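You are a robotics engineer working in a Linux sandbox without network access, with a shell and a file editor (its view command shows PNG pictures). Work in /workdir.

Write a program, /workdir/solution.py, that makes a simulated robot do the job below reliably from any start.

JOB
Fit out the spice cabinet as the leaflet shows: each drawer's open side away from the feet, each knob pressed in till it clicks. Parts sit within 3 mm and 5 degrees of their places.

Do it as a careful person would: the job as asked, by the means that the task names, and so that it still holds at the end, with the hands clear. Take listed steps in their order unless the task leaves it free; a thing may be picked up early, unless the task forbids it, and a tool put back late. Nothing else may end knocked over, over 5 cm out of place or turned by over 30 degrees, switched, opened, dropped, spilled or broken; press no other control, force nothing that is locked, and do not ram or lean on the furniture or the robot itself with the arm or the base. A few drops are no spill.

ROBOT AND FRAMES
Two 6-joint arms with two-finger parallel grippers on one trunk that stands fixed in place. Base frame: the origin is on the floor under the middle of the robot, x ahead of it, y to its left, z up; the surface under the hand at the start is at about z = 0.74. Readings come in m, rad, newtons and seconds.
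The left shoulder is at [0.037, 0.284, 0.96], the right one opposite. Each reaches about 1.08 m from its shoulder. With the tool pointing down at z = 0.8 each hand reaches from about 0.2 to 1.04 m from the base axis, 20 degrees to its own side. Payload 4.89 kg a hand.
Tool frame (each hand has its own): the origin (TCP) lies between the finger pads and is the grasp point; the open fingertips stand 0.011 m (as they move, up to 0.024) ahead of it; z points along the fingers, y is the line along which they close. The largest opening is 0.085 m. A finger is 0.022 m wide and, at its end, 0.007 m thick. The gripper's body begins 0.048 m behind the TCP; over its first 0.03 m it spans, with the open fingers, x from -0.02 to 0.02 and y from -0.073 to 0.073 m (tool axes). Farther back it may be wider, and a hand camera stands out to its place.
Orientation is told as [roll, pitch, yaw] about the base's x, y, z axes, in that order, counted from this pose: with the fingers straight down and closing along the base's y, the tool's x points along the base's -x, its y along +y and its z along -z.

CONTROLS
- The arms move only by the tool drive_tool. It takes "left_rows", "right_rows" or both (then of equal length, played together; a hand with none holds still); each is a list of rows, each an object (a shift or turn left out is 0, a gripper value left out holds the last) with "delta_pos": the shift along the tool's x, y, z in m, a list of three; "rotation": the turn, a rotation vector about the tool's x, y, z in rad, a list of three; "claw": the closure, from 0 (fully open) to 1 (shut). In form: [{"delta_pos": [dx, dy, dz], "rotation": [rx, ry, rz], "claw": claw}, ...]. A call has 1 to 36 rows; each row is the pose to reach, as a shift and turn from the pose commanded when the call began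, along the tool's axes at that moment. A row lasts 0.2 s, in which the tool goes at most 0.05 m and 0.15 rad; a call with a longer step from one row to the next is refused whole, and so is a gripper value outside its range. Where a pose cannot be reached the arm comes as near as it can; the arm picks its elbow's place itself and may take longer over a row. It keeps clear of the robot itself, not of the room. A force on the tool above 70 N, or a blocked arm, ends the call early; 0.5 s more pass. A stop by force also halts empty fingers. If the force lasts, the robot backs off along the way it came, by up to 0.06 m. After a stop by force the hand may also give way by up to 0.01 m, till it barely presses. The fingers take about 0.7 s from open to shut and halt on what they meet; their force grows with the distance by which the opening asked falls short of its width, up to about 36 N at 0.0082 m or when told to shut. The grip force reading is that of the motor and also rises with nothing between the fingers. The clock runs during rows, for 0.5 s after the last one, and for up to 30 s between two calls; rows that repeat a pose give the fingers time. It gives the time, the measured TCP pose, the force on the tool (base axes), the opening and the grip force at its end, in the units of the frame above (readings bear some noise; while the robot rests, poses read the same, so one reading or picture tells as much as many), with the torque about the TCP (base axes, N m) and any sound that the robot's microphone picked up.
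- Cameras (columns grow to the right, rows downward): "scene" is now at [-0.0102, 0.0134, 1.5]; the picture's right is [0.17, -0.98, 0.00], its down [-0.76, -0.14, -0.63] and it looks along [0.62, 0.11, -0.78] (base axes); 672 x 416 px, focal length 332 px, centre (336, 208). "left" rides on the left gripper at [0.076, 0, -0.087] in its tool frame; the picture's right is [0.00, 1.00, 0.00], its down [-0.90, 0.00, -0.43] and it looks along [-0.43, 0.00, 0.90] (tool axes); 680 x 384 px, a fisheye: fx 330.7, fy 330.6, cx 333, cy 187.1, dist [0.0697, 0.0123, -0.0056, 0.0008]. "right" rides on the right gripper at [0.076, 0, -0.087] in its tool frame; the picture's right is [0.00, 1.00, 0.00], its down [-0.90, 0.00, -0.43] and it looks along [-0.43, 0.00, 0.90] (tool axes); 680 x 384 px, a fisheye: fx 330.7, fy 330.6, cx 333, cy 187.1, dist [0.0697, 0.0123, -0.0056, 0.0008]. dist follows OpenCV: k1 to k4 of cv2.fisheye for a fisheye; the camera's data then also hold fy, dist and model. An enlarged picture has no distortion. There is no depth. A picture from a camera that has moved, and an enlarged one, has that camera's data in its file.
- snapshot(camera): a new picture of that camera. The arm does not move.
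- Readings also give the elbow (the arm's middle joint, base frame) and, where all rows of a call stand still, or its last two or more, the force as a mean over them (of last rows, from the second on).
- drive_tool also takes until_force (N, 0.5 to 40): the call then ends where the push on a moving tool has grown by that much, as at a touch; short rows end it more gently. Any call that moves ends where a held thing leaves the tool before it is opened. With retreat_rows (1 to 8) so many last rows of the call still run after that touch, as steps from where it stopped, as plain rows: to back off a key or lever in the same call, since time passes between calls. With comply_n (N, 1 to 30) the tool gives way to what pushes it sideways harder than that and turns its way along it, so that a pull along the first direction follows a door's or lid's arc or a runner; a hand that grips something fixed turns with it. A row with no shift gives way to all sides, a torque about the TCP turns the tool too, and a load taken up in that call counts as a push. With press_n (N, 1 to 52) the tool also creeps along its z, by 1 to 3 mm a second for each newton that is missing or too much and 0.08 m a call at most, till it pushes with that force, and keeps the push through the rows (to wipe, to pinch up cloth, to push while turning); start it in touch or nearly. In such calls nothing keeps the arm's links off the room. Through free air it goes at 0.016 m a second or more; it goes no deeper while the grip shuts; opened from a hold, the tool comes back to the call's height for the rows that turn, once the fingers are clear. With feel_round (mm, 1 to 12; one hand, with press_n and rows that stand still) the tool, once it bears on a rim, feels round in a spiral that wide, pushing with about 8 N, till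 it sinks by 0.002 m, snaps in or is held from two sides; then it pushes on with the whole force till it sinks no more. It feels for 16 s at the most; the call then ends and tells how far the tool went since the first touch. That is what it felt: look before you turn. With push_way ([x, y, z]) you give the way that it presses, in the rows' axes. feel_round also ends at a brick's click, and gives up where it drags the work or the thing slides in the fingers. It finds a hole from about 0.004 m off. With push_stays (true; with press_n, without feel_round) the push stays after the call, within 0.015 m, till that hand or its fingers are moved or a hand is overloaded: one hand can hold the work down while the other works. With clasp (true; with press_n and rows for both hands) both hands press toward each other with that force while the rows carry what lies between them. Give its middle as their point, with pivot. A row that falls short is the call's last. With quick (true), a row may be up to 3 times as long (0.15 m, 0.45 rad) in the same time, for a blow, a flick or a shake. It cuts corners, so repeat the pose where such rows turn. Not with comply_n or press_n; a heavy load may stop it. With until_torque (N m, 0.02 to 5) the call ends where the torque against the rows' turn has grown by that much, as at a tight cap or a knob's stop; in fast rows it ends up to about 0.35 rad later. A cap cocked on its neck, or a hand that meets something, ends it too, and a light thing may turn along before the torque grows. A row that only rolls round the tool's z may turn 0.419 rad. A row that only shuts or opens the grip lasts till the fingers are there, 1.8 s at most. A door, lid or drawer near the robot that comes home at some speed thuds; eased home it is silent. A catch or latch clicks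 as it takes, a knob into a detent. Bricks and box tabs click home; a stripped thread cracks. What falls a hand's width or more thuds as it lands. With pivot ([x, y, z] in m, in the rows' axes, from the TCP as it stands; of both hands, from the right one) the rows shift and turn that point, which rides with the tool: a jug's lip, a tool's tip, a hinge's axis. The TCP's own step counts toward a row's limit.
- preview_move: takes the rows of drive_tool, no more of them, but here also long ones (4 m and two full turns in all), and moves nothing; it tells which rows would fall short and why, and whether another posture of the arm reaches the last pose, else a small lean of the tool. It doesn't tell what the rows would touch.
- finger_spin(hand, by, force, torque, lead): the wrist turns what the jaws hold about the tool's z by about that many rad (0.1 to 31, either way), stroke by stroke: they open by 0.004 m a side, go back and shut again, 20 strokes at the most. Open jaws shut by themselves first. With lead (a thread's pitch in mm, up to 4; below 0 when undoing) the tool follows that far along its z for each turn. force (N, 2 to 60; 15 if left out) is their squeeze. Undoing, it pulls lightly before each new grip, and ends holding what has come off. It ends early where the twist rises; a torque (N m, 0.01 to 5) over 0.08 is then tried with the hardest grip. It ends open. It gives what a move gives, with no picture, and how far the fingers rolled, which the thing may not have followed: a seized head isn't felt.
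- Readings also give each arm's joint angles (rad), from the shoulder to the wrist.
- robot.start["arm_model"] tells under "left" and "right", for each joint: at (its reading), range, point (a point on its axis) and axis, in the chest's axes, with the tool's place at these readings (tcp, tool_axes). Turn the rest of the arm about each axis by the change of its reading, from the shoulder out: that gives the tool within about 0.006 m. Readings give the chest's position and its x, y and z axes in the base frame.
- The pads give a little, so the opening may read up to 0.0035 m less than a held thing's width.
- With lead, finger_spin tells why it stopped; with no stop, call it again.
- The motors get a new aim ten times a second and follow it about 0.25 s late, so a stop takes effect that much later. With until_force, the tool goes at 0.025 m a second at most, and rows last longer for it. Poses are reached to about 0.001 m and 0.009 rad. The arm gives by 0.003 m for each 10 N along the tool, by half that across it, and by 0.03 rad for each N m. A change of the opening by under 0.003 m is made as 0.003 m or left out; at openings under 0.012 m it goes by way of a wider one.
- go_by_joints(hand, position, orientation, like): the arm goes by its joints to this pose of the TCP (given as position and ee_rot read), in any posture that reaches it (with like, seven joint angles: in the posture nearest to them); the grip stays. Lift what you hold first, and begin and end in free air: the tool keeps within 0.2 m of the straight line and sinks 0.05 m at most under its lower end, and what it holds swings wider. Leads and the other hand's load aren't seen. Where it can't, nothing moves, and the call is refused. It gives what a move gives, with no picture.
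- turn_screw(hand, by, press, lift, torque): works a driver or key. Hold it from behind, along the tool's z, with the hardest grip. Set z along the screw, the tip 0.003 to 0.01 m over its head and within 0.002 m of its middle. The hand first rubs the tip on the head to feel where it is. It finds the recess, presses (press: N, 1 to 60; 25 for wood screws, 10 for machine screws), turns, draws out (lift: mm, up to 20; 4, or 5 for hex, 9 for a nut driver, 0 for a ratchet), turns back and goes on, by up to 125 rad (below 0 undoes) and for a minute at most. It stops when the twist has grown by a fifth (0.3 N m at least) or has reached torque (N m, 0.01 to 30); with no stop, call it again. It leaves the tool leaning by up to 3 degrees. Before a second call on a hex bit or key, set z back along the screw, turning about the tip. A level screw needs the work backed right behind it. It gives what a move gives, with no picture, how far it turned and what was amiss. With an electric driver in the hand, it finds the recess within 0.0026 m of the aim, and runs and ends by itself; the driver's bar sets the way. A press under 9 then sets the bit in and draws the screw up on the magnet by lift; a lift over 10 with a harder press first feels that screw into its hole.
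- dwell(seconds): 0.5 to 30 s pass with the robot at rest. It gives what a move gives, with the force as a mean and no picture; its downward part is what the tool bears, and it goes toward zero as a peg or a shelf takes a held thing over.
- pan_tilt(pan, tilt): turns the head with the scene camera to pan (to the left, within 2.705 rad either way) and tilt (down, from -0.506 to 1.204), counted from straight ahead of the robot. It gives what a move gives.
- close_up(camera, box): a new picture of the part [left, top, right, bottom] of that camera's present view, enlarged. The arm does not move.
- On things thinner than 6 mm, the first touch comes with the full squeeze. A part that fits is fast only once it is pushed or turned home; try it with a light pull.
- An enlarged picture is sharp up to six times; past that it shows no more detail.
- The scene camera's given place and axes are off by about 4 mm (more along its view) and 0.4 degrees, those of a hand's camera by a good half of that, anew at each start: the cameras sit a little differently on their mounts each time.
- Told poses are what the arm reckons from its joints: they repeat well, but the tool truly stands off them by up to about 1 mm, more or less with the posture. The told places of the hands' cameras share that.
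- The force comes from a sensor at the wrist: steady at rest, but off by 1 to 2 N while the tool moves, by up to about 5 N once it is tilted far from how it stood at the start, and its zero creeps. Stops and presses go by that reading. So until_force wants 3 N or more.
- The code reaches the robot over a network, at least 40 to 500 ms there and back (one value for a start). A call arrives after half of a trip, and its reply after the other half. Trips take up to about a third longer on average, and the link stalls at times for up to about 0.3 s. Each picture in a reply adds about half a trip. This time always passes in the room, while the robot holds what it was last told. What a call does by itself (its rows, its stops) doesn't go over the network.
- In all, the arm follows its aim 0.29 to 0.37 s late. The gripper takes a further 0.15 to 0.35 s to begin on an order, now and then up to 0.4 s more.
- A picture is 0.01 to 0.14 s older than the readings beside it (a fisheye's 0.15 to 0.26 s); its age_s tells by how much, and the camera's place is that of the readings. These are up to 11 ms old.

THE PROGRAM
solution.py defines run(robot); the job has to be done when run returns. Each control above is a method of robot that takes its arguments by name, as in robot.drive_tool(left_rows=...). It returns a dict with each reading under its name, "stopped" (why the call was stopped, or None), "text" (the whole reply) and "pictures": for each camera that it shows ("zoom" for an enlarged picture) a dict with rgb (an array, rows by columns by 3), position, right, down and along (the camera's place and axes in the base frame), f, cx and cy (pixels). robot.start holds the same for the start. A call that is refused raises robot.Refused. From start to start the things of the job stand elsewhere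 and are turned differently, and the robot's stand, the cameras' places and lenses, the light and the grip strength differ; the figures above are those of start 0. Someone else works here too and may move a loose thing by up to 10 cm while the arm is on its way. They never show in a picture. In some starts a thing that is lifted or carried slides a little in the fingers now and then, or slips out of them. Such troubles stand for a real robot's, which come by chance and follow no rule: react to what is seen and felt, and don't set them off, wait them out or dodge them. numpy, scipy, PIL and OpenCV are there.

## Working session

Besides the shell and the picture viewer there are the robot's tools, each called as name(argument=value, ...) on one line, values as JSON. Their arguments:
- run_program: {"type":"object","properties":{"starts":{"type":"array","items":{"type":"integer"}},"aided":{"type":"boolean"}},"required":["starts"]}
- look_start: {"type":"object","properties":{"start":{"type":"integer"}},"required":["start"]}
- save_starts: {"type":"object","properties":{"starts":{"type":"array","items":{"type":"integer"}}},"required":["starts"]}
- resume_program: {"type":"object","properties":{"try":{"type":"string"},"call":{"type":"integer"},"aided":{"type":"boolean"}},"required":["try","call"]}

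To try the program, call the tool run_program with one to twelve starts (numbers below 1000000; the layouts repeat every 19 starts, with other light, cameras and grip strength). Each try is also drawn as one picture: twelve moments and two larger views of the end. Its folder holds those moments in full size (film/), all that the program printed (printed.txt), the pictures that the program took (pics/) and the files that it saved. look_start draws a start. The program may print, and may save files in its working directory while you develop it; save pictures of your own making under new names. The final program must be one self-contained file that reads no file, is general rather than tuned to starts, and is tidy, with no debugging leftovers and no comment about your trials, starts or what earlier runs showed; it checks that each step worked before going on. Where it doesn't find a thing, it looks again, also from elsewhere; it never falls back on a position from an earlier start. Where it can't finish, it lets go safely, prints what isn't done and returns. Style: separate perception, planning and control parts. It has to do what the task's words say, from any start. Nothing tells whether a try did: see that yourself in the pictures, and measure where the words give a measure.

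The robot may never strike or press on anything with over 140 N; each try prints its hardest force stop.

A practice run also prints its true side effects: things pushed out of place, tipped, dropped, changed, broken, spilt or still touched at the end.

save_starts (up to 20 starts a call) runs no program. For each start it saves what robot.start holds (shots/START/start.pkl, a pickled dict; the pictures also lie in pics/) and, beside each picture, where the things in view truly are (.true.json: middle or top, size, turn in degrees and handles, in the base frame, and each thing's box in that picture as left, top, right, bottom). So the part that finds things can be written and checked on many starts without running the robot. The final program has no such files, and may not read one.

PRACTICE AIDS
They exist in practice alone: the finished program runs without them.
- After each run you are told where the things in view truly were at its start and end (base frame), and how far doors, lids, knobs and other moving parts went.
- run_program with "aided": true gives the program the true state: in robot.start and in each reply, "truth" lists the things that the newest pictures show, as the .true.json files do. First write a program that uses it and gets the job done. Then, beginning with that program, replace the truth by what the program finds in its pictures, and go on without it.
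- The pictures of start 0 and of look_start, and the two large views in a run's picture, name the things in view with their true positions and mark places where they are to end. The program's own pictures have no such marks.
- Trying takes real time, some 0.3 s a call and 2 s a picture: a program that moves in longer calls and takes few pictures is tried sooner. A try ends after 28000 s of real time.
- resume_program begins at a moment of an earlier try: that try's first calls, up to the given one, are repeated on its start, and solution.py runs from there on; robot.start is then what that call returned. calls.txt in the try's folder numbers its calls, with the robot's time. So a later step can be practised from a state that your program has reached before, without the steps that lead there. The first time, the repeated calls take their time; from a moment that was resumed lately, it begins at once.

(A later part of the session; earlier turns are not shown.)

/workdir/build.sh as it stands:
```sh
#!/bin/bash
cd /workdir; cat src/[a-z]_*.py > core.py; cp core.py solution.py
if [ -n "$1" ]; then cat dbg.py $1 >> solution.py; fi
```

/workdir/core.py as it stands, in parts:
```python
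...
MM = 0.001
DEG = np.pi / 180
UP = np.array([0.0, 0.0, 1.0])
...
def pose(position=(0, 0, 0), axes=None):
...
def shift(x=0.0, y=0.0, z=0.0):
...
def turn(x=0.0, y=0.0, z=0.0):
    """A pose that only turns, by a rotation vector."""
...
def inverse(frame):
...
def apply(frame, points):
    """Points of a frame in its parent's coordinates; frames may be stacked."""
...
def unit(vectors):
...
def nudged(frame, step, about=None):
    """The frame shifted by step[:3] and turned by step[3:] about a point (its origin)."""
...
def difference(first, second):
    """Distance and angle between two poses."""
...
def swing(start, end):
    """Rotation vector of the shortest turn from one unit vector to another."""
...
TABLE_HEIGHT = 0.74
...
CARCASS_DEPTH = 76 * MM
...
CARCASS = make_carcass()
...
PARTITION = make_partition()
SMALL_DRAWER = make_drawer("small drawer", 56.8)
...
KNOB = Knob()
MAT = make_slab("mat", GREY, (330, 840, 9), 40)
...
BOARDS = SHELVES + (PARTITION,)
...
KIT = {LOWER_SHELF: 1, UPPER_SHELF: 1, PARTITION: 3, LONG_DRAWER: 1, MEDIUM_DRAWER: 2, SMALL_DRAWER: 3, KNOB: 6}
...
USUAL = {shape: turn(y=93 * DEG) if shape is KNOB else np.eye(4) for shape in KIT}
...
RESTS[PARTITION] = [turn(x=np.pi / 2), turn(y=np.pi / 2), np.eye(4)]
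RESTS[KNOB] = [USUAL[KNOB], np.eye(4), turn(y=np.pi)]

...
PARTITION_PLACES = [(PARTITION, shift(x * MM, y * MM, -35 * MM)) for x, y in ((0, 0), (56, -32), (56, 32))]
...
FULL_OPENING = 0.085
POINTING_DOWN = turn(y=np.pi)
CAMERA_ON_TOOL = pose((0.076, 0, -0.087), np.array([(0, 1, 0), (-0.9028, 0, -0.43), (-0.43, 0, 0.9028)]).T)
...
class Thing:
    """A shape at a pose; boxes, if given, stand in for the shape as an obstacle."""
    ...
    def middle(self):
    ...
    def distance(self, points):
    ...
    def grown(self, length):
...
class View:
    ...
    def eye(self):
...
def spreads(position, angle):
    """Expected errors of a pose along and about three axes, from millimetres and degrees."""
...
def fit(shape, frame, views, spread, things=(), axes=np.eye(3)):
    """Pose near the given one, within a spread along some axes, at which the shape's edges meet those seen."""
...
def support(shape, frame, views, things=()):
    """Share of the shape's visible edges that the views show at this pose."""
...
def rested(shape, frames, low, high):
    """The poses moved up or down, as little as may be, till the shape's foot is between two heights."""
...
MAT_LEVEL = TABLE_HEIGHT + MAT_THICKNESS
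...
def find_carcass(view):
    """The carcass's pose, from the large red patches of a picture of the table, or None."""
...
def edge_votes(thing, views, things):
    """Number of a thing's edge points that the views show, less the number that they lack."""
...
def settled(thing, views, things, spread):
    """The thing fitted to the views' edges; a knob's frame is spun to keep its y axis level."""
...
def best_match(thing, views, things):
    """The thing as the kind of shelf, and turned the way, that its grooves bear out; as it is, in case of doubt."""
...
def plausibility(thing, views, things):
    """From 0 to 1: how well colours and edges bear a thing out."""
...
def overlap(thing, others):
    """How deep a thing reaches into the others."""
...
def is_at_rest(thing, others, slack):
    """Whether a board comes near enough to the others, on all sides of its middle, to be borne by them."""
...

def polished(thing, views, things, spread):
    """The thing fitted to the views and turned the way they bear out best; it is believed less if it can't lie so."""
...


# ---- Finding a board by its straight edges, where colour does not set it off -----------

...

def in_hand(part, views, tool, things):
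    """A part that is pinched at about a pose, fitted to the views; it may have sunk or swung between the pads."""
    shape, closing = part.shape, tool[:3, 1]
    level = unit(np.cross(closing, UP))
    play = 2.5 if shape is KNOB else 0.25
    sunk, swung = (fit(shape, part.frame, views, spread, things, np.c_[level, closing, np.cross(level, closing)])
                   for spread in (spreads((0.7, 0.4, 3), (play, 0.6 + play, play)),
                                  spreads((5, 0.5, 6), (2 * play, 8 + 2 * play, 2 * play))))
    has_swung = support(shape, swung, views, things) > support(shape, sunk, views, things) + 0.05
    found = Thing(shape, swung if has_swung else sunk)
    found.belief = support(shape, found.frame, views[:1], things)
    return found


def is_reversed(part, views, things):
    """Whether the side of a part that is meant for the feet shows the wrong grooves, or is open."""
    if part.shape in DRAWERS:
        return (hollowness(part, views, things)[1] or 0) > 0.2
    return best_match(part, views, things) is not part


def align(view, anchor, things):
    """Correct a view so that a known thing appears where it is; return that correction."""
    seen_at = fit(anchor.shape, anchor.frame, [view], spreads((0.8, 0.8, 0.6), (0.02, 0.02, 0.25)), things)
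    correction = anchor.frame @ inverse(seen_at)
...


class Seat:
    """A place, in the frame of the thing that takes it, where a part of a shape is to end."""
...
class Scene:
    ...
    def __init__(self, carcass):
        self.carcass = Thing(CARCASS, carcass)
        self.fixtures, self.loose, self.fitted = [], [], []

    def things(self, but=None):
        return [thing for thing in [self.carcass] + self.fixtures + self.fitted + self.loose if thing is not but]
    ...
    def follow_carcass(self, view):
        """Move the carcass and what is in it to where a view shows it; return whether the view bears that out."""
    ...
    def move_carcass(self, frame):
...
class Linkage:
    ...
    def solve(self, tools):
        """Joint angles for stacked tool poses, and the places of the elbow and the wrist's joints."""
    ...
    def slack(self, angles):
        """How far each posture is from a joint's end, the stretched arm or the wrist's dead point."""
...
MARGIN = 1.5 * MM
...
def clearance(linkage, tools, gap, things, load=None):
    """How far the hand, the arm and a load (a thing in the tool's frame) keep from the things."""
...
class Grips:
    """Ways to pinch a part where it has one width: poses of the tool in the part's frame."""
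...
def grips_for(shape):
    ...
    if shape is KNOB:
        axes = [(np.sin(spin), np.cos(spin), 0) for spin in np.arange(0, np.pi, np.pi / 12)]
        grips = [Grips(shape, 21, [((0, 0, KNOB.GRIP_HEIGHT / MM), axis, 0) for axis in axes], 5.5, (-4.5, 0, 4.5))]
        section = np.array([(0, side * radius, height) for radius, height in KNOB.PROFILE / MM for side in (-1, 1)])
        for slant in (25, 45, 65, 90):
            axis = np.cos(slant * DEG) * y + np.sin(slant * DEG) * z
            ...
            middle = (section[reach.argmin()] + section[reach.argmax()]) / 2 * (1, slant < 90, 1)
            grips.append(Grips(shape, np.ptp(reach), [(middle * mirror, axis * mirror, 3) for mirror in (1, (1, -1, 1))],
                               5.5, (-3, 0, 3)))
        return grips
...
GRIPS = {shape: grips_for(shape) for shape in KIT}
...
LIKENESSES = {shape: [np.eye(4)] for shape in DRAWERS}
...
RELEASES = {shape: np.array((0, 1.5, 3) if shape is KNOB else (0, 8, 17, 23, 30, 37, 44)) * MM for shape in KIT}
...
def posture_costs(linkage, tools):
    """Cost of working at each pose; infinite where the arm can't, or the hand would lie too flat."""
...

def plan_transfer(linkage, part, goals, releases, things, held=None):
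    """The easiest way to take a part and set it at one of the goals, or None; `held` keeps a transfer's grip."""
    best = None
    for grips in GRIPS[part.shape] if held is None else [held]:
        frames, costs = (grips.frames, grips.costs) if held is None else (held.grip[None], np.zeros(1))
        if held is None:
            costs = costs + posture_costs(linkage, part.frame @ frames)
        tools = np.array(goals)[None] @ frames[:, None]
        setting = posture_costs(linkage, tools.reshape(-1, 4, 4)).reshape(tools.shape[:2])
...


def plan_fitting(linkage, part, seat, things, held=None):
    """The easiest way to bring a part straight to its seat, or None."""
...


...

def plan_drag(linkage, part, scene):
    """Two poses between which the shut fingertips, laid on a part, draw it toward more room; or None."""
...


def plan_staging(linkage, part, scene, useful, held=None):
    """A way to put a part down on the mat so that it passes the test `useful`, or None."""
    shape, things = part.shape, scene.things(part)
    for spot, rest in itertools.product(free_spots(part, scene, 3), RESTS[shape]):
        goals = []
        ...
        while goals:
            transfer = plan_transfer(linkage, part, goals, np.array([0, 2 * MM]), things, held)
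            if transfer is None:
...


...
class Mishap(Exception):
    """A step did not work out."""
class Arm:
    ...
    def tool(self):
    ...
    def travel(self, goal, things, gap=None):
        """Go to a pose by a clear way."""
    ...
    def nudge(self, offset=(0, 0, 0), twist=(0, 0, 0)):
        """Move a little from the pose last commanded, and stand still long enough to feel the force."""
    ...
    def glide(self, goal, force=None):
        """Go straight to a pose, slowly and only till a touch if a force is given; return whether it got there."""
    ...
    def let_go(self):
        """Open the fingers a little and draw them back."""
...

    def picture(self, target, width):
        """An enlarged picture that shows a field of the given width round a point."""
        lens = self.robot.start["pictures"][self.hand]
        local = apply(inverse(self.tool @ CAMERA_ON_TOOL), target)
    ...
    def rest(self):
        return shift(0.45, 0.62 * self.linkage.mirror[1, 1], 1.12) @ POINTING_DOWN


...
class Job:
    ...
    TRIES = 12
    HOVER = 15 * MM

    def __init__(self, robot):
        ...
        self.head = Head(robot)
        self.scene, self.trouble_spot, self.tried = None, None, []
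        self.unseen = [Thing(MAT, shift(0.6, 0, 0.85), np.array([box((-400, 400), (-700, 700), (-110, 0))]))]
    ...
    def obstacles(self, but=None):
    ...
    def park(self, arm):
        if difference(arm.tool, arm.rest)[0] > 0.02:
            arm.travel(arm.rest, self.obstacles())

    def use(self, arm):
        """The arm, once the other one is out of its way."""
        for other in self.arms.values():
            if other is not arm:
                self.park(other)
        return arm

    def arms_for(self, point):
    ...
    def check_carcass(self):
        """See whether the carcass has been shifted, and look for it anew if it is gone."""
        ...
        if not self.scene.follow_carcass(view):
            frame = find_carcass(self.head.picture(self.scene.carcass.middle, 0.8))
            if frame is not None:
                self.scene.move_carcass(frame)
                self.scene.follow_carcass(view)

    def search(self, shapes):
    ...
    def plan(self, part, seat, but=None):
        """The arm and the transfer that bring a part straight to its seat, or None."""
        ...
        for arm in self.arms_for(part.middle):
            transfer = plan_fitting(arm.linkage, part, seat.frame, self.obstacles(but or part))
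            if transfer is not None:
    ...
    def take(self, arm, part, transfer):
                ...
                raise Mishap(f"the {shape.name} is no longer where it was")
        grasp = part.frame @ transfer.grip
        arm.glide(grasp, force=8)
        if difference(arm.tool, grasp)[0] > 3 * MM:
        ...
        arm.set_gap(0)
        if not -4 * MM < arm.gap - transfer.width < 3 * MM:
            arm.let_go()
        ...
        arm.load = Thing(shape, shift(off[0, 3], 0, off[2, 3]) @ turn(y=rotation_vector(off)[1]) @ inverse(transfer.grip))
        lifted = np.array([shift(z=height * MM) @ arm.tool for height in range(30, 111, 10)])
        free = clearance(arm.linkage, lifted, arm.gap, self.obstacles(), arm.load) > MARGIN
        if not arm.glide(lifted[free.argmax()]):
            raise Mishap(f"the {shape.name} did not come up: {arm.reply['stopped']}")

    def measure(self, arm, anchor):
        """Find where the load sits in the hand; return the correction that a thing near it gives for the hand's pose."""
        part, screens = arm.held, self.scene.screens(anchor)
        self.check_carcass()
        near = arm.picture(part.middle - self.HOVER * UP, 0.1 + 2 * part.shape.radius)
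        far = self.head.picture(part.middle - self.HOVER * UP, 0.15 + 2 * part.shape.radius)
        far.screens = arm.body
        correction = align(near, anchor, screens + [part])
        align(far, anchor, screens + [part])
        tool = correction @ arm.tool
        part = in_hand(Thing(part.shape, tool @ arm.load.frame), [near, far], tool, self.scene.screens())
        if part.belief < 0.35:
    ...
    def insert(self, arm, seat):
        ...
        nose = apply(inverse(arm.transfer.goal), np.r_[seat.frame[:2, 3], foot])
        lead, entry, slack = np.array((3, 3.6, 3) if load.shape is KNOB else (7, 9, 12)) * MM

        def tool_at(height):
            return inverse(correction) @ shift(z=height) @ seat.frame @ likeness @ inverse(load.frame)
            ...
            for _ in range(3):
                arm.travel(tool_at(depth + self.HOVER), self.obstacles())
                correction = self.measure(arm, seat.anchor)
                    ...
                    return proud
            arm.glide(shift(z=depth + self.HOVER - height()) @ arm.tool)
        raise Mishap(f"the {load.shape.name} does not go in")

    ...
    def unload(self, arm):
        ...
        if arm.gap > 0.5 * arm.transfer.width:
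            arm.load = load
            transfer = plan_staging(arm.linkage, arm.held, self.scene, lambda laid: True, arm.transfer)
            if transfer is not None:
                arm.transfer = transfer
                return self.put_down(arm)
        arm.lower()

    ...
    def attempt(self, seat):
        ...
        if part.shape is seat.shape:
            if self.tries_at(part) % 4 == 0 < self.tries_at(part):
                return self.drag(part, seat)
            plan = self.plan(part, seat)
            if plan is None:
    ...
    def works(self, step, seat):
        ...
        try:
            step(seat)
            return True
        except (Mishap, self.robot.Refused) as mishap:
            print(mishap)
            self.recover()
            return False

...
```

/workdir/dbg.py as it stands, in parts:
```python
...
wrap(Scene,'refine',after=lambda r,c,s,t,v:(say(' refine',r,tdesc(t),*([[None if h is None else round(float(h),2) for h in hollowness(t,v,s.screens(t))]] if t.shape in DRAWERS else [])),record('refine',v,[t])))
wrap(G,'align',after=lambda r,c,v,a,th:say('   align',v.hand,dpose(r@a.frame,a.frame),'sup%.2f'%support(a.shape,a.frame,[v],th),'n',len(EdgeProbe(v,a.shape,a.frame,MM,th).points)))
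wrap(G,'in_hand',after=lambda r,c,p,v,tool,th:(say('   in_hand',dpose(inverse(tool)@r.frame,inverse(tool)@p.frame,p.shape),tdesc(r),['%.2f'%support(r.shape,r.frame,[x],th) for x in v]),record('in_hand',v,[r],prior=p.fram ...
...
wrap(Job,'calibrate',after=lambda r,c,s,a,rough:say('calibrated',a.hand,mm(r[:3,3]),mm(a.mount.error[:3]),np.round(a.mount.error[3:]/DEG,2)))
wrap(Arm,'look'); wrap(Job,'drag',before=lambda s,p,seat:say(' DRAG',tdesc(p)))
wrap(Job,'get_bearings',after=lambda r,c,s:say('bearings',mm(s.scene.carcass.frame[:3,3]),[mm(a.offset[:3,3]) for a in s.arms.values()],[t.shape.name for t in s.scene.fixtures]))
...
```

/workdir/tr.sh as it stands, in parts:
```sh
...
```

```bash
cd /workdir && export OMP_NUM_THREADS=1; grep -n -B3 -A1 "left the" runs/018_start5/trace.txt | cut -c1-210 | head -24; echo; W=150 ./tr.sh 018_start6 610 668; echo; W=140 ./tr.sh 018_start4 1172 1290 | grep -v "align\|carcass"; echo;  W=140 ./tr.sh 018_start4 1398 1482 | grep -v "align\|carcass"
```

```text
323-[826]  update 0s
324-[826]  refine True medium drawer [474.0,211.0,788.0] tilt0.3 b0.93 ~medium spice e[0.1,1.0,1.3] tilt0 dyaw0.2 [0.67, -0.06]
325-[826]  take left c1.4 w51 pick0(cam+0.0) place0 rel23.0
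326:[832]    ! drive_tool stopped in row 3 (left hand): the held thing left the tool; the commanded pose is now the measured one [] t1.5 after lift-off ['[474.0,211.0,865.0]']
327-[832] MISHAP in glide the medium drawer has slipped
--
355-[906]  update 0s
356-[906]  refine True medium drawer [475.0,211.0,788.0] tilt0.7 b0.93 ~medium spice e[-0.2,0.3,0.9] tilt0 dyaw0.2 [0.75, -0.07]
357-[906]  take left c1.2 w51 pick1(cam+0.0) place0 rel23.0
358:[912]    ! drive_tool stopped in row 3 (left hand): the held thing left the tool; the commanded pose is now the measured one [] t1.4 after lift-off ['[476.0,211.0,865.0]']
359-[912] MISHAP in glide the medium drawer has slipped

[610]    inspect knob [636.0,-64.0,841.0] tilt0.0 b0.98 ~peg knob e[-0.3,0.4,-0.4] tilt0 dyaw-51.7 [1.0,0.4,0.0][-0.0,0.0,0.0]
[610] ATTEMPT knob [634.4,64.8,855.2] cpu148
[616]  update 1s 
[620]  update 1s
[620] MISHAP in attempt the knob is not where it was seen
[622]  LOOK_ROUND [333.0,296.0,831.0]
[630]  update 1s
[639]  update 1s
[647]  update 2s
[647] ATTEMPT knob [634.5,64.9,855.2] cpu156
[652]  update 1s 
[656]  update 3s
[656] MISHAP in attempt the knob is not where it was seen
[658]  LOOK_ROUND [572.0,-144.0,760.0]
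[666]  update 7s 
[666] ATTEMPT knob [634.5,64.9,855.2] cpu168

[1172]    inspect knob [635.0,23.0,841.0] tilt0.8 b0.98 ~peg knob e[0.8,-1.8,0.3] tilt0 dyaw-20.4 [-0.4,0.0,-0.0][-0.0,-0.0,0.0]
[1172] ATTEMPT knob [730.4,25.8,855.0] cpu295
[1176]  update 0s
[1176]  refine True knob [444.0,-319.0,749.0] tilt74.6 b0.78
[1176]  DRAG knob [444.0,-319.0,749.0] tilt74.6 b0.78
[1179]    glide f4 left [0.0,-4.4,16.3] F [ 1.8 -0.9  0.7]
[1181]  LOOK_ROUND [444.0,-319.0,749.0]
[1189]  update 4s 
[1189] ATTEMPT knob [730.4,25.8,855.0] cpu302
[1193]  update 0s 
[1197]  update 1s
[1197] MISHAP in attempt the knob is not where it was seen
[1199]  LOOK_ROUND [437.0,-342.0,757.0]
[1207]  update 6s 
      gone one-groove shelf [258.0,-396.0,777.0] tilt10.6 b0.00 
[1207] ATTEMPT knob [730.2,25.9,855.0] cpu310
[1212]  update 3s 
[1217]  update 5s 
[1217] MISHAP in attempt the knob is not where it was seen
[1219]  LOOK_ROUND [470.0,-8.0,751.0]
[1227]  update 1s
[1227] ATTEMPT knob [729.6,25.5,855.0] cpu319
[1231]  update 0s
[1231]  refine True knob [437.0,-343.0,756.0] tilt178.2 b0.80
[1231]  take right c1.4 w21 pick2(cam+0.0) place0 rel2.0
[1237]    taken gap20.3 refit [1.3,0.0,0.2][-1.1,-1.1,-0.0] off [-0.0,0.0,0.2][0.0,-0.1,0.0]
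[1239]    in_hand [-0.8,-2.6,1.3][-0.8,-0.2,-0.0] knob [683.0,-280.0,787.0] tilt178.9 b0.94 ['0.94']
[1243]    put down knob [680.0,-281.0,766.0] tilt179.9 b1.00
[1243] ATTEMPT knob [729.6,25.5,855.0] cpu322
[1247]  update 0s
[1247]  refine True knob [679.0,-281.0,765.0] tilt175.6 b0.63
[1252]  update 1s 
[1252] MISHAP in attempt the knob is not where it was seen
[1254]  LOOK_ROUND [680.0,-281.0,766.0]
[1262]  update 7s 
[1262] ATTEMPT knob [730.4,25.9,855.0] cpu331
[1267]  update 3s 
[1267]  refine True knob [464.0,-19.0,759.0] tilt93.3 b0.74 ~peg knob e[-0.8,-0.3,-1.3] tilt93 dyaw20.8
[1267]  take right c0.7 w21 pick3(cam-0.1) place3 rel0.0
[1273]    taken gap20.3 refit [1.1,2.3,0.6][-0.2,-0.7,0.3] off [-0.4,-0.0,-0.3][0.0,0.2,-0.0]
[1275]    in_hand [0.6,-2.1,-0.5][-0.0,-1.9,1.8] knob [542.0,219.0,786.0] tilt95.0 b0.85 ~peg knob e[2.2,1.1,-0.8] tilt96 dyaw151.4 ['0.85']
[1279]    put down knob [541.0,220.0,759.0] tilt93.0 b1.00
[1279] ATTEMPT knob [730.4,25.9,855.0] cpu335
[1286]  update 2s 
[1286]  refine True knob [538.0,219.0,759.0] tilt93.6 b0.77 ~peg knob e[0.0,0.8,-1.3] tilt93 dyaw159.2
[1286]  take left c3.8 w21 pick34(cam+0.6) place60 rel3.0

[1398]    inspect knob [729.0,26.0,840.0] tilt0.9 b0.86 ~peg knob e[0.0,1.1,-0.6] tilt0 dyaw51.2 [-0.5,0.2,0.0][-0.0,-0.0,0.0]
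[1398] ATTEMPT knob [681.3,83.4,854.8] cpu340
[1403]  update 0s
[1403]  refine True knob [680.0,-281.0,764.0] tilt178.2 b0.61
[1407]  update 1s
[1407]  refine True knob [680.0,-281.0,764.0] tilt177.9 b0.59
[1407]  take right c0.8 w21 pick2(cam+0.0) place0 rel2.0
[1412]    taken gap20.3 refit [-0.7,-0.5,-0.1][0.1,-0.5,-0.0] off [0.3,0.0,0.2][0.0,0.0,0.0]
[1415]    in_hand [1.1,-1.7,0.9][-1.4,-2.3,-0.0] knob [684.0,-280.0,787.0] tilt177.4 b0.87 ['0.87']
[1419]    put down knob [681.0,-280.0,765.0] tilt179.7 b1.00
[1419] ATTEMPT knob [681.3,83.4,854.8] cpu344
[1423]  update 0s
[1423]  refine True knob [681.0,-285.0,764.0] tilt177.6 b0.65
[1428]  update 1s
[1428]  refine True knob [681.0,-285.0,764.0] tilt179.5 b0.61
[1428]  take right c0.4 w21 pick1(cam+0.0) place0 rel2.0
[1434]    taken gap20.8 refit [-1.2,0.4,-0.6][-0.2,-0.4,-0.0] off [-0.1,0.0,-0.1][0.0,-0.0,0.0]
[1436]    in_hand [0.1,-2.8,-0.4][-0.2,-1.2,-0.0] knob [680.0,-283.0,789.0] tilt178.7 b0.92 ['0.92']
[1440]    put down knob [680.0,-280.0,765.0] tilt179.8 b1.00
[1440] ATTEMPT knob [681.3,83.4,854.8] cpu347
[1444]  update 0s
[1444]  refine True knob [679.0,-279.0,764.0] tilt179.8 b0.68
[1444]  take right c1.0 w21 pick0(cam+0.0) place0 rel2.0
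[1449]    taken gap20.8 refit [1.8,1.1,0.3][0.6,-0.1,-0.0] off [-0.2,0.0,0.0][0.0,-0.1,0.0]
[1451]    in_hand [-0.7,-3.0,-0.2][-2.2,-0.4,-0.0] knob [681.0,-283.0,789.0] tilt177.4 b0.98 ['0.98']
[1455]    put down knob [681.0,-280.0,766.0] tilt179.7 b1.00
[1455] ATTEMPT knob [681.3,83.4,854.8] cpu349
[1459]  update 0s
[1459]  refine True knob [680.0,-278.0,762.0] tilt177.9 b0.67
[1464]  update 1s
[1464]  refine True knob [679.0,-278.0,763.0] tilt178.9 b0.64
[1464]  DRAG knob [679.0,-278.0,763.0] tilt178.9 b0.64
[1466]    glide f4 left [3.8,-2.6,13.6] F [ 2.7 -0.2 -0.3]
[1468]  LOOK_ROUND [679.0,-278.0,763.0]
[1476]  update 4s 
[1476] ATTEMPT knob [681.3,83.4,854.8] cpu357
[1480]  update 2s 
[1480]  refine True knob [705.0,-275.0,760.0] tilt75.5 b0.76
[1480]  take right c1.4 w21 pick31(cam-0.5) place44 rel1.5
```

```bash
cd /workdir && export OMP_NUM_THREADS=1; cp -r src old/src6; cat ed.py; sed -n '/^class Thing/,/^def chroma/p;/^def snap/,/^def spreads/p;/^def support/,/^def calibrate/p' src/c_perception.py; sed -n '/^def swing/,/^def frame_along/p;/^def nudged/,/^def difference/p' src/a_geometry.py; grep -n "self.middle\|self.radius" src/b_models.py
```

```text
def sub(f,a,b,n=1):
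    f=f if '.' in f else __import__('glob').glob(f'/workdir/src/{f}_*.py')[0]
    s=open(f).read(); assert s.count(a)>=1,(f,a); open(f,'w').write(s.replace(a,b) if n==0 else s.replace(a,b,n))
def between(f,a,b,new):
    f=f if '.' in f else __import__('glob').glob(f'/workdir/src/{f}_*.py')[0]
    s=open(f).read(); i=s.index(a); j=s.index(b,i+1) if b else len(s); open(f,'w').write(s[:i]+new+s[j:])
class Thing:
    """A shape at a pose; boxes, if given, stand in for the shape as an obstacle."""

    def __init__(self, shape, frame, boxes=None):
        self.shape, self.frame = shape, frame
        self.boxes = shape.boxes if boxes is None else boxes
        self.belief = 1.0

    def become(self, other):
        self.shape, self.frame, self.boxes, self.belief = other.shape, other.frame, other.boxes, other.belief

    @property
    def middle(self):
        return apply(self.frame, self.shape.middle)

    def distance(self, points):
        return box_distance(apply(inverse(self.frame), points), self.boxes)

    def grown(self, length):
        return Thing(self.shape, self.frame, self.boxes + [[-length], [length]])

    def blocks(self, eye, points):
        back = inverse(self.frame)
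        return sight_blocked(apply(back, eye), apply(back, points), self.boxes)


def chroma(rgb):
def snap(shape, frame, views, spread, basis, things):
    """Search all round a pose for the one whose edges lie on the strongest contrast."""
    reach = min(2.5 * (max(spread[:3]) + 0.5 * shape.radius * max(spread[3:])), 30 * MM)
    about = apply(frame, shape.middle)
    probes = [EdgeProbe(view, shape, frame, reach, things) for view in views]
    steps = np.zeros((1, 6))
    for scale in (1, 0.45, 0.2, 0.1):
        trials = steps[RANDOM.integers(len(steps), size=1500)] + RANDOM.normal(size=(1500, 6)) * spread * scale
        steps = np.r_[steps, trials]
        scores = np.zeros(len(steps))
        for probe in probes:
            if len(probe.points):
                pitch = probe.offsets[1] - probe.offsets[0]
                width = 2 * int(0.12 * reach * scale / pitch) + 1
                merit = cv2.dilate(np.tanh(probe.strength / 0.2).astype(np.float32), np.ones((1, width)))
                merit = cv2.blur(merit, (width, 1))
                index = np.round((steps @ (probe.jacobian(about) @ basis).T - probe.offsets[0]) / pitch).astype(int)
                scores += merit[np.arange(len(merit)), index.clip(0, merit.shape[1] - 1)].sum(1)
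        steps = steps[np.argsort(-scores)[:25]]
    return nudged(frame, basis @ steps[0], about)


def spreads(position, angle):
def support(shape, frame, views, things=()):
    """Share of the shape's visible edges that the views show at this pose."""
    agreed = np.concatenate([EdgeProbe(view, shape, frame, 1.2 * MM, things).agreement() for view in views])
    return agreed.sum() / max(len(agreed), 30)


def calibrate(views, carcass, carcass_spread, mount_spread):
def nudged(frame, step, about=None):
    """The frame shifted by step[:3] and turned by step[3:] about a point (its origin)."""
    about = frame[:3, 3] if about is None else about
    return pose(about + step[:3]) @ turn(*step[3:]) @ pose(-about) @ frame


def difference(first, second):
def swing(start, end):
    """Rotation vector of the shortest turn from one unit vector to another."""
    axis = np.cross(start, end)
    if np.linalg.norm(axis) < 1e-9:
        axis = np.cross(start, np.eye(3)[np.argmin(np.abs(start))])
    return unit(axis) * np.arccos(np.clip(start @ end, -1, 1))


def frame_along(position, z_axis):
66:        self.middle = (self.corners.min(0) + self.corners.max(0)) / 2
67:        self.radius = np.linalg.norm(self.corners - self.middle, axis=1).max()
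```

```bash
cd /workdir && export OMP_NUM_THREADS=1; cat > e1.py <<'E'
from ed import *
# ---- perception
between('d','def polished(','# ---- Finding a board by','''def levelled(thing, things):
    """The pose at which a thing would lie square on the mat or the table, if that is near its own; or None."""
    shape, frame = thing.shape, thing.frame
    if shape is not KNOB:
        axis = np.abs(frame[2, :3]).argmax()
        frame = nudged(frame, np.r_[0, 0, 0, swing(frame[:3, axis] * np.sign(frame[2, axis]), UP)], thing.middle)
    on_mat = any(other.shape is MAT and other.distance(np.r_[thing.middle[:2], MAT_LEVEL]) < 2 * MM for other in things)
    level = MAT_LEVEL if on_mat else TABLE_HEIGHT
    frame = rested(shape, frame[None], level, level)[0]
    near = np.linalg.norm(apply(frame, shape.corners) - apply(thing.frame, shape.corners), axis=1).max()
    return frame if near < min(0.35 * shape.radius, 18 * MM) else None


def polished(thing, views, things, spread):
    """The thing fitted to the views and turned the way they bear out best; it is believed less if it can't lie so."""
    shape, screens = thing.shape, [other for other in things if other.shape is not MAT]
    solid = [other for other in things if other.shape in (CARCASS, MAT)]
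    spins = (0, np.pi / 2) if shape is SMALL_DRAWER else (0,)
    fits = [settled(Thing(shape, thing.frame @ turn(z=spin)), views, screens, spread * (1 + spin)) for spin in spins]
    votes, best = max(((edge_votes(match, views, screens), match) for match in fits), key=lambda entry: entry[0])
    flat = levelled(best, things)
    if flat is not None:
        lean = 1 if shape is KNOB else 0.2
        lying = settled(Thing(shape, flat), views, screens, spread * (1, 1, 0.25, lean, lean, 1))
        if edge_votes(lying, views, screens) > votes - abs(votes) * (0.4 if overlap(best, solid) > 2.5 * MM else 0.08):
            best = lying
    best = best_match(best, views, screens)
    best.belief = plausibility(best, views, screens)
    if overlap(best, solid) > 3 * MM:
        best.belief *= 0.8
    if best.shape in BOARDS and not is_at_rest(best, things, 5 * MM):
        best.belief *= 0.85
    return best


''')
between('d','def in_hand(','def is_reversed','''def in_hand(part, views, tool, things):
    """A part that is pinched at about a pose, fitted to the views; it may have sunk or swung between the pads."""
    shape, closing = part.shape, tool[:3, 1]
    level = unit(np.cross(closing, UP))
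    axes, play = np.c_[level, closing, np.cross(level, closing)], 2.5 if shape is KNOB else 0.25
    best = fit(shape, part.frame, views, spreads((0.7, 0.4, 3), (play, 0.6 + play, play)), things, axes)
    best_support = support(shape, best, views, things) + 0.05
    for angle in (0, 20, -20, 40, -40, 60, -60, 80, -80):
        start = nudged(part.frame, np.r_[0, 0, 0, angle * DEG * closing], apply(tool, (0, 0, 8 * MM)))
        frame = fit(shape, start, views, spreads((5, 0.5, 6), (2 * play, 8 + 2 * play, 2 * play)), things, axes)
        agreed = support(shape, frame, views, things) - 0.05 * (angle != 0)
        if agreed > best_support:
            best, best_support = frame, agreed
        if best_support > 0.75 or len(views) < 3 or shape is KNOB:
            break
    found = Thing(shape, best)
    found.belief = max(support(shape, best, views[:1], things), support(shape, best, views, things))
    return found


''')
sub('d','''def align(view, anchor, things):
    """Correct a view so that a known thing appears where it is; return that correction."""
    seen_at = fit(anchor.shape, anchor.frame, [view], spreads((0.8, 0.8, 0.6), (0.02, 0.02, 0.25)), things)''','''def align(view, anchor, things, slack=1):
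    """Correct a view so that a known thing appears where it is; return that correction."""
    seen_at = fit(anchor.shape, anchor.frame, [view], slack * spreads((0.8, 0.8, 0.6), (0.02, 0.02, 0.25)), things)''')
sub('d','''        self.fixtures, self.loose, self.fitted = [], [], []
''','''        self.fixtures, self.loose, self.fitted = [], [], []
        self.bad_grasps = []
''')
sub('b','RESTS[KNOB] = [USUAL[KNOB], np.eye(4), turn(y=np.pi)]','RESTS[KNOB] = [USUAL[KNOB], turn(y=106 * DEG), np.eye(4), turn(y=np.pi)]')
# ---- planning
sub('f','''        axes = [(np.sin(spin), np.cos(spin), 0) for spin in np.arange(0, np.pi, np.pi / 12)]
        grips = [Grips(shape, 21, [((0, 0, KNOB.GRIP_HEIGHT / MM), axis, 0) for axis in axes], 5.5, (-4.5, 0, 4.5))]
''','''        axes = [(np.sin(spin), np.cos(spin), 0) for spin in np.arange(0, np.pi, np.pi / 12)]
        grips = [Grips(shape, 21, [((0, 0, KNOB.GRIP_HEIGHT / MM), axis, cost) for axis in axes], beyond, offsets)
                 for beyond, offsets, cost in ((5.5, (-4.5, 0, 4.5), 0), (5.5, (-7, 7), 2), (2.5, (-7, -4, 0, 4, 7), 3.5))]
''')
sub('f','for slant in (25, 45, 65, 90):','for (beyond, cost), slant in itertools.product(((5.5, 4), (2.5, 6)), (90, 25, 40, 55, 70)):')
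sub('f','''            grips.append(Grips(shape, np.ptp(reach), [(middle * mirror, axis * mirror, 3) for mirror in (1, (1, -1, 1))],
                               5.5, (-3, 0, 3)))''','''            pinches = [(middle * mirror, axis * mirror, cost) for mirror in (1, (1, -1, 1))]
            grips.append(Grips(shape, np.ptp(reach), pinches, beyond, (-6, -3, 0, 3, 6)))''')
sub('f','''def plan_transfer(linkage, part, goals, releases, things, held=None):''','''def repeat_costs(tools, bad_grasps):
    """Cost of gripping at each pose much as at one that went wrong before."""
    costs = np.zeros(len(tools))
    for grasp in bad_grasps:
        apart = np.linalg.norm(tools[:, :3, 3] - grasp[:3, 3], axis=1) / 0.02
        likeness = np.minimum(tools[:, :3, 2] @ grasp[:3, 2], np.abs(tools[:, :3, 1] @ grasp[:3, 1]))
        costs += 0.7 * np.exp(-apart ** 2 - 10 * (1 - likeness))
    return costs ** 2


def plan_transfer(linkage, part, goals, releases, things, bad_grasps, held=None):''')
sub('f','''    for grips in GRIPS[part.shape] if held is None else [held]:
''','''    for grips in GRIPS[part.shape] if held is None else [held]:
        if best is not None and grips.costs.min(initial=np.inf) > best.cost:
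            continue
''')
sub('f','''            costs = costs + posture_costs(linkage, part.frame @ frames)
''','''            costs = costs + posture_costs(linkage, part.frame @ frames) + repeat_costs(part.frame @ frames, bad_grasps)
            frames, costs = frames[np.isfinite(costs)], costs[np.isfinite(costs)]
''')
between('f','def plan_fitting(','def plan_drag','''def plan_fitting(linkage, part, seat, things, bad_grasps):
    """The easiest way to bring a part straight to its seat, or None."""
    goals = [seat @ likeness for likeness in LIKENESSES[part.shape]]
    return plan_transfer(linkage, part, goals, RELEASES[part.shape], things, bad_grasps)


def free_spots(part, scene, count):
    """Points on the mat with room for a part, and for a leaning hand over it, not far from where the part is."""
    grid = np.array([(x, y, 0) for x in np.arange(-0.14, 0.141, 0.02) for y in np.arange(-0.38, 0.381, 0.02)])
    mats = [thing for thing in scene.fixtures if thing.shape is MAT]
    points = apply(mats[0].frame if mats else scene.carcass.frame @ shift(z=-CARCASS_DEPTH), grid)
    others = scene.screens(part)
    tall = [thing for thing in others if apply(thing.frame, thing.shape.corners)[:, 2].max() > MAT_LEVEL + 0.04]
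    below = np.min([thing.distance(points + 0.01 * UP) for thing in others]
                   + [(np.abs(MAT.corners[0, :2]) - np.abs(grid[:, :2])).min(1) + 0.01], axis=0)
    above = np.min([thing.distance(points + 0.05 * UP) for thing in tall], axis=0)
    merits = (1.5 * np.minimum(below, part.shape.radius + 0.04) + 0.7 * np.minimum(above, 0.15)
              - 0.1 * np.linalg.norm(points - part.middle, axis=1) - 0.3 * np.maximum(0, 0.5 - points[:, 0]))
    spots = []
    for index in np.argsort(-merits):
        if len(spots) < count and all(np.linalg.norm(points[index] - spot) > 0.1 for spot in spots):
            spots.append(points[index])
    return spots


''')
sub('f','free_spots(part, scene, 3)','free_spots(part, scene, 5)')
sub('f','np.array([0, 2 * MM]), things, held)','np.array([0, 2 * MM]), things, scene.bad_grasps, held)')
# ---- control
sub('g','''        return shift(0.45, 0.62 * self.linkage.mirror[1, 1], 1.12) @ POINTING_DOWN
''','''        """A pose out of the other arm's way, from which the camera watches the work from the side."""
        side = self.linkage.mirror[1, 1]
        return shift(0.47, 0.62 * side, 1.12) @ turn(z=-side * np.pi / 2) @ turn(y=-35 * DEG) @ POINTING_DOWN
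''')
sub('g','''    def picture(self, target, width):
        """An enlarged picture that shows a field of the given width round a point."""
        lens =''','''    def draw_out(self, length):
        """Lift a held part by a length, rocking it where it is wedged; say if it came free."""
        goal = shift(z=length) @ self.tool
        self.nudge(2 * self.STEP * UP)
        for rock in (0, 3, -6, 8, -10):
            self.glide(self.tool @ turn(y=rock * DEG))
            if self.glide(shift(z=goal[2, 3] - self.tool[2, 3]) @ self.tool, force=4):
                return self.glide(goal)
        return False

    def picture(self, target, width):
        """An enlarged picture that shows a field of the given width round a point."""
        lens =''')
# ---- job
sub('h','''    HOVER = 15 * MM
''','''    HOVER = {shape: (35 if shape in BOARDS else 15) * MM for shape in KIT}
''')
sub('h','''self.scene, self.trouble_spot, self.tried = None, None, []''','''self.scene, self.trouble_spot, self.grasp, self.tried = None, None, None, []''')
sub('h','''    def use(self, arm):
        """The arm, once the other one is out of its way."""
        for other in self.arms.values():
            if other is not arm:
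                self.park(other)
        return arm
''','''    def other(self, arm):
        return next(other for other in self.arms.values() if other is not arm)

    def use(self, arm):
        """The arm, once the other one is out of its way."""
        self.park(self.other(arm))
        return arm
''')
sub('h','''        if difference(arm.tool, arm.rest)[0] > 0.02:
            arm.travel(arm.rest, self.obstacles())''','''        if difference(arm.tool, arm.rest)[0] > 0.02:
            arm.travel(arm.rest, self.obstacles(), gap=FULL_OPENING)''')
sub('h','''            frame = find_carcass(self.head.picture(self.scene.carcass.middle, 0.8))
            if frame is not None:
                self.scene.move_carcass(frame)
                self.scene.follow_carcass(view)
''','''            before, frame = self.scene.carcass.frame, find_carcass(self.head.picture(self.scene.carcass.middle, 0.8))
            if frame is not None:
                self.scene.move_carcass(frame)
                view = self.head.picture(self.scene.carcass.middle, 0.42)
                view.screens = screens
                if not self.scene.follow_carcass(view):
                    self.scene.move_carcass(before)
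''')
sub('h','self.obstacles(but or part))','self.obstacles(but or part), self.scene.bad_grasps)')
sub('h','''        grasp = part.frame @ transfer.grip
''','''        self.grasp = grasp = part.frame @ transfer.grip
''')
sub('h','''        if not -4 * MM < arm.gap - transfer.width < 3 * MM:''','''        if not (-12 if shape is KNOB else -4) * MM < arm.gap - transfer.width < 3 * MM:''')
sub('h','''        lifted = np.array([shift(z=height * MM) @ arm.tool for height in range(30, 111, 10)])
        free = clearance(arm.linkage, lifted, arm.gap, self.obstacles(), arm.load) > MARGIN
        if not arm.glide(lifted[free.argmax()]):
            raise Mishap(f"the {shape.name} did not come up: {arm.reply['stopped']}")
''','''        heights = np.arange(30, 111, 10) * MM
        lifted = np.array([shift(z=height) @ arm.tool for height in heights])
        index = (clearance(arm.linkage, lifted, arm.gap, self.obstacles(), arm.load) > MARGIN).argmax()
        wedged = overlap(part, [self.scene.carcass.grown(2 * MM)]) > 0 and index > 0
        if not (arm.draw_out(heights[index]) if wedged else arm.glide(lifted[index])):
            arm.let_go()
            raise Mishap(f"the {shape.name} did not come up")
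''')
between('h','    def measure(','        tool = correction','''    def measure(self, arm, anchor):
        """Find where the load sits in the hand; return the correction that a thing near it gives for the hand's pose."""
        self.check_carcass()
        part, screens = arm.held, self.scene.screens(anchor)
        target, size = part.middle - self.HOVER[part.shape] * UP, 2 * part.shape.radius
        near = arm.picture(target, 0.1 + size)
        far, side = self.head.picture(target, 0.15 + size), self.other(arm).picture(target, 0.15 + size)
        far.screens = side.screens = arm.body
        align(side, self.scene.carcass, self.scene.screens(self.scene.carcass) + [part], 3)
        correction, _, _ = (align(view, anchor, screens + [part]) for view in (near, far, side))
''')
sub('h','[near, far], tool','[near, far, side], tool')
sub('h','''        lead, entry, slack = np.array((3, 3.6, 3) if load.shape is KNOB else (7, 9, 12)) * MM
''','''        lead, entry, slack = np.array((3, 3.6, 3) if load.shape is KNOB else (7, 9, 12)) * MM
        hover = depth + self.HOVER[load.shape]
''')
sub('h','tool_at(depth + self.HOVER)','tool_at(hover)',0)
sub('h','''            arm.glide(shift(z=depth + self.HOVER - height()) @ arm.tool)
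''','''            if not arm.draw_out(depth + lead - height()):
                proud = height()
                arm.let_go()
                return proud
            arm.glide(shift(z=hover - height()) @ arm.tool)
''')
sub('h','''            arm.load = load
            transfer = plan_staging(arm.linkage, arm.held, self.scene, lambda laid: True, arm.transfer)
            if transfer is not None:
                arm.transfer = transfer
                return self.put_down(arm)
''','''            arm.load, arm.transfer.grip = load, inverse(load.frame)
            transfer = plan_staging(arm.linkage, arm.held, self.scene, lambda laid: True, arm.transfer)
            if transfer is not None:
                arm.transfer, over = transfer, transfer.goal @ transfer.grip
                reach = np.linalg.norm(apply(load.frame, load.shape.corners), axis=1).max() + 0.03
                if self.scene.carcass.distance(arm.tool[:3, 3]) < reach:
                    level = self.scene.carcass.frame[2, 3] + reach
                    arm.glide(shift(z=max(0, level - arm.tool[2, 3])) @ arm.tool)
                    arm.travel(shift(z=level - over[2, 3]) @ over, self.obstacles())
                return self.put_down(arm)
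''')
sub('h','''            if self.tries_at(part) % 4 == 0 < self.tries_at(part):
                return self.drag(part, seat)
''','')
sub('h','''        try:
            step(seat)
            return True
        except (Mishap, self.robot.Refused) as mishap:
            print(mishap)
''','''        self.grasp = None
        try:
            step(seat)
            return True
        except (Mishap, self.robot.Refused) as mishap:
            print(mishap)
            if self.grasp is not None:
                self.scene.bad_grasps.append(self.grasp)
''')
sub('dbg.py',"lambda r,c,v,a,th:say('   align',v.hand","lambda r,c,v,a,th,*k:say('   align',v.hand")
sub('dbg.py',"wrap(Arm,'look');","wrap(Arm,'draw_out',after=lambda r,c,a,l:say('   draw_out',r,mm(l))); wrap(Arm,'look');")
E
python3 e1.py && ./build.sh && time python3 t2.py && python3 - <<'E'
from st import *
J=job_of('018_start5',410)
for h,a in J.arms.items(): print(h,np.round(a.linkage.solve(a.rest[None])[0],2),a.linkage.slack(a.linkage.solve(a.rest[None])[0]),np.round((a.rest@CAMERA_ON_TOOL)[:3,2:],2).T)
p=[t for t in J.scene.loose if t.shape is PARTITION][0]
seat=Seat(PARTITION,J.scene.carcass,PARTITION_PLACES[2][1])
print([mm(s,0) for s in free_spots(p,J.scene,5)])
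for h,a in J.arms.items():
    t0=time.process_time(); t=plan_staging(a.linkage,p,J.scene,lambda l:J.plan(l,seat,p) is not None); print(h,tr(p,t),time.process_time()-t0)
    if t: l=Thing(PARTITION,t.goal); print(td(l),tr(l,J.plan(l,seat,p)[1]))
E
```

```text
018_start6 892 knob [439.0,-169.0,760.0] tilt94 yaw-58 | carcass [580.0,1.0,825.0] ['rack [459.0,-270.0,754.0] tilt0 yaw1'] [11.1,8.1]
   left ['w21 336/176/87/0', 'w21 224/118/57/0', 'w21 560/290/182/0', 'w30 180/100/90/0', 'w24 160/111/95/0', 'w27 160/94/90/0', 'w29 160/100/91/0', 'w30 180/102/90/0', 'w30 180/100/90/0', 'w24 160/109/95/0', 'w27 160/94/90/0', 'w29 160/100/91/0', 'w30 180/102/90/0'] None 2.9s
   right ['w21 336/284/121/0', 'w21 224/190/79/0', 'w21 560/474/261/0', 'w30 180/90/74/0', 'w24 160/160/128/0', 'w27 160/140/109/0', 'w29 160/130/95/0', 'w30 180/94/80/0', 'w30 180/90/74/0', 'w24 160/160/130/0', 'w27 160/140/108/0', 'w29 160/130/95/0', 'w30 180/93/80/0'] None 3.0s
   spots ['[630.0,-279.0,749.0]', '[509.0,260.0,749.0]', '[609.0,281.0,749.0]']
018_start6 976 knob [440.0,-170.0,758.0] tilt75 yaw104 | carcass [580.0,1.0,825.0] ['rack [459.0,-270.0,754.0] tilt0 yaw1'] [8.9,7.3]
   left ['w21 378/229/126/0', 'w21 252/152/83/0', 'w21 630/379/237/0', 'w30 180/100/64/0', 'w24 180/114/72/0', 'w27 160/90/72/0', 'w29 160/80/66/0', 'w30 160/90/62/0', 'w30 180/100/78/0', 'w24 180/113/74/0', 'w27 160/90/76/0', 'w29 160/80/68/0', 'w30 160/90/70/0'] None 2.7s
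   right ['w21 378/336/164/0', 'w21 252/222/108/0', 'w21 630/556/314/0', 'w30 180/100/64/0', 'w24 180/180/122/0', 'w27 160/140/95/0', 'w29 160/135/91/0', 'w30 160/106/76/0', 'w30 180/100/78/0', 'w24 180/180/128/0', 'w27 160/140/102/0', 'w29 160/135/97/0', 'w30 160/105/84/0'] None 2.8s
   spots ['[630.0,-279.0,749.0]', '[509.0,260.0,749.0]', '[609.0,281.0,749.0]']
018_start9 729 knob [335.0,80.0,764.0] tilt89 yaw40 | carcass [481.0,150.0,825.0] [] [15.3]
   left ['w21 354/229/141/0', 'w21 236/144/87/0', 'w21 590/367/248/0', 'w30 180/110/60/0', 'w24 180/140/62/4', 'w27 180/120/35/7', 'w29 180/105/55/6', 'w30 180/90/55/3', 'w30 180/110/60/0', 'w24 180/140/62/4', 'w27 180/120/35/10', 'w29 180/105/55/10', 'w30 180/90/55/3'] c4.2 w29 pick14 place17 rel0 goal[551.0,-138.0,760.0] 0.2s
   right ['w21 354/171/102/0', 'w21 236/114/64/0', 'w21 590/285/182/0', 'w30 180/100/70/0', 'w24 180/110/45/4', 'w27 180/102/35/7', 'w29 180/100/35/6', 'w30 180/100/70/6', 'w30 180/100/70/0', 'w24 180/110/45/4', 'w27 180/100/35/10', 'w29 180/100/35/10', 'w30 180/100/70/6'] c4.9 w29 pick14 place17 rel0 goal[558.0,-131.0,760.0] 0.2s
   spots ['[551.0,-131.0,749.0]', '[510.0,409.0,749.0]', '[530.0,509.0,749.0]']
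018_start9 745 knob [342.0,186.0,759.0] tilt92 yaw175 | carcass [481.0,150.0,825.0] [] [9.9]
   left ['w21 348/197/59/0', 'w21 232/131/37/0', 'w21 580/328/136/0', 'w30 180/100/10/0', 'w24 180/90/65/0', 'w27 180/130/70/0', 'w29 180/130/70/0', 'w30 180/134/70/0', 'w30 180/100/10/0', 'w24 180/90/65/0', 'w27 180/130/70/0', 'w29 180/130/70/0', 'w30 180/130/70/0'] None 4.2s
   right ['w21 348/137/70/0', 'w21 232/96/44/0', 'w21 580/233/141/10', 'w30 180/80/24/0', 'w24 180/80/65/0', 'w27 180/60/55/0', 'w29 180/40/35/0', 'w30 180/70/35/0', 'w30 180/80/20/0', 'w24 180/80/65/0', 'w27 180/60/55/0', 'w29 180/40/35/0', 'w30 180/70/35/0'] c6.2 w21 pick15 place15 rel0 goal[503.0,409.0,760.0] 0.2s
   spots ['[510.0,409.0,749.0]', '[530.0,509.0,749.0]', '[551.0,-131.0,749.0]']
018_start9 1187 knob [348.0,168.0,751.0] tilt7 yaw-3 | carcass [481.0,150.0,825.0] [] [2.4]
   left ['w21 582/384/286/12', 'w21 388/257/188/7', 'w21 970/641/478/19', 'w30 0/0/0/0', 'w24 160/93/0/0', 'w27 140/70/0/0', 'w29 100/40/0/0', 'w30 0/0/0/0', 'w30 0/0/0/0', 'w24 160/91/11/0', 'w27 140/70/0/0', 'w29 100/40/0/0', 'w30 0/0/0/0'] c0.6 w21 pick7 place0 rel0 goal[510.0,409.0,757.0] 0.2s
   right ['w21 582/282/252/14', 'w21 388/188/164/8', 'w21 970/472/422/22', 'w30 0/0/0/0', 'w24 160/70/0/0', 'w27 140/50/0/0', 'w29 100/34/0/0', 'w30 0/0/0/0', 'w30 0/0/0/0', 'w24 160/70/8/0', 'w27 140/50/0/0', 'w29 100/36/0/0', 'w30 0/0/0/0'] c1.2 w21 pick7 place0 rel0 goal[551.0,-131.0,757.0] 0.8s
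   spots ['[510.0,409.0,749.0]', '[551.0,-131.0,749.0]', '[530.0,509.0,749.0]']
018_start9 1454 knob [343.0,87.0,765.0] tilt178 yaw-86 | carcass [481.0,150.0,825.0] [] [16.5]
   left ['w21 618/422/198/0', 'w21 412/281/108/0', 'w21 1030/699/328/1', 'w30 0/0/0/0', 'w24 160/90/66/0', 'w27 140/70/66/0', 'w29 100/56/32/0', 'w30 0/0/0/0', 'w30 0/0/0/0', 'w24 160/90/70/0', 'w27 140/70/70/0', 'w29 100/54/44/0', 'w30 0/0/0/0'] c4.7 w21 pick16 place15 rel0 goal[551.0,-131.0,770.0] 0.5s
   right ['w21 618/349/251/14', 'w21 412/232/136/6', 'w21 1030/581/407/21', 'w30 0/0/0/0', 'w24 160/88/58/0', 'w27 140/80/58/0', 'w29 100/50/32/0', 'w30 0/0/0/0', 'w30 0/0/0/0', 'w24 160/88/60/0', 'w27 140/80/60/0', 'w29 100/50/44/0', 'w30 0/0/0/0'] c1.3 w21 pick2 place0 rel2 goal[551.0,-131.0,770.0] 0.4s
   spots ['[551.0,-131.0,749.0]', '[510.0,409.0,749.0]', '[530.0,509.0,749.0]']
018_start7 906 knob [483.0,-135.0,761.0] tilt93 yaw-176 | carcass [630.0,49.0,825.0] ['rack [509.0,-219.0,754.0] tilt0 yaw0'] [12.0,14.9]
   left ['w21 336/212/149/0', 'w21 224/142/98/2', 'w21 560/352/263/8', 'w30 180/160/130/0', 'w24 160/130/100/0', 'w27 160/90/75/0', 'w29 180/127/115/0', 'w30 180/150/119/0', 'w30 180/160/130/0', 'w24 160/130/100/4', 'w27 160/89/75/0', 'w29 180/126/115/0', 'w30 180/148/119/0'] c4.0 w21 pick15 place15 rel2 goal[672.0,-230.0,760.0] 0.1s
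   right ['w21 336/303/151/0', 'w21 224/202/106/2', 'w21 560/501/280/6', 'w30 180/180/160/0', 'w24 160/155/115/0', 'w27 160/160/120/0', 'w29 180/180/140/0', 'w30 180/180/160/0', 'w30 180/180/160/0', 'w24 160/155/113/4', 'w27 160/160/120/0', 'w29 180/180/140/0', 'w30 180/180/160/0'] c3.6 w21 pick15 place15 rel2 goal[684.0,-235.0,760.0] 0.1s
   spots ['[679.0,-230.0,749.0]', '[520.0,310.0,749.0]', '[640.0,310.0,749.0]']
left [[-0.95  0.09  1.53  1.1   1.23 -2.61]] [0.44713] [[ 0.   -0.87 -0.49]
 [ 0.47  0.73  1.15]]
right [[-0.95  0.09  1.53  1.1   1.23 -2.61]] [0.44713] [[ 0.    0.87 -0.49]
 [ 0.47 -0.73  1.15]]
['[550.0,-280.0,749.0]', '[569.0,180.0,749.0]', '[610.0,-380.0,749.0]', '[490.0,-380.0,749.0]', '[450.0,-240.0,749.0]']
left c0.8 w6 pick0 place0 rel0 goal[550.0,-280.0,774.0] 0.24523735999999974
partition [550.0,-280.0,774.0] tilt90 yaw45 c3.4 w6 pick45 place45 rel30 goal[532.0,31.0,790.0]
right c0.4 w6 pick0 place0 rel0 goal[550.0,-280.0,774.0] 0.19281134999999994
partition [550.0,-280.0,774.0] tilt90 yaw-0 c4.1 w6 pick45 place45 rel30 goal[532.0,31.0,790.0]
real	0m25.118s
user	0m24.833s
sys	0m0.108s
```

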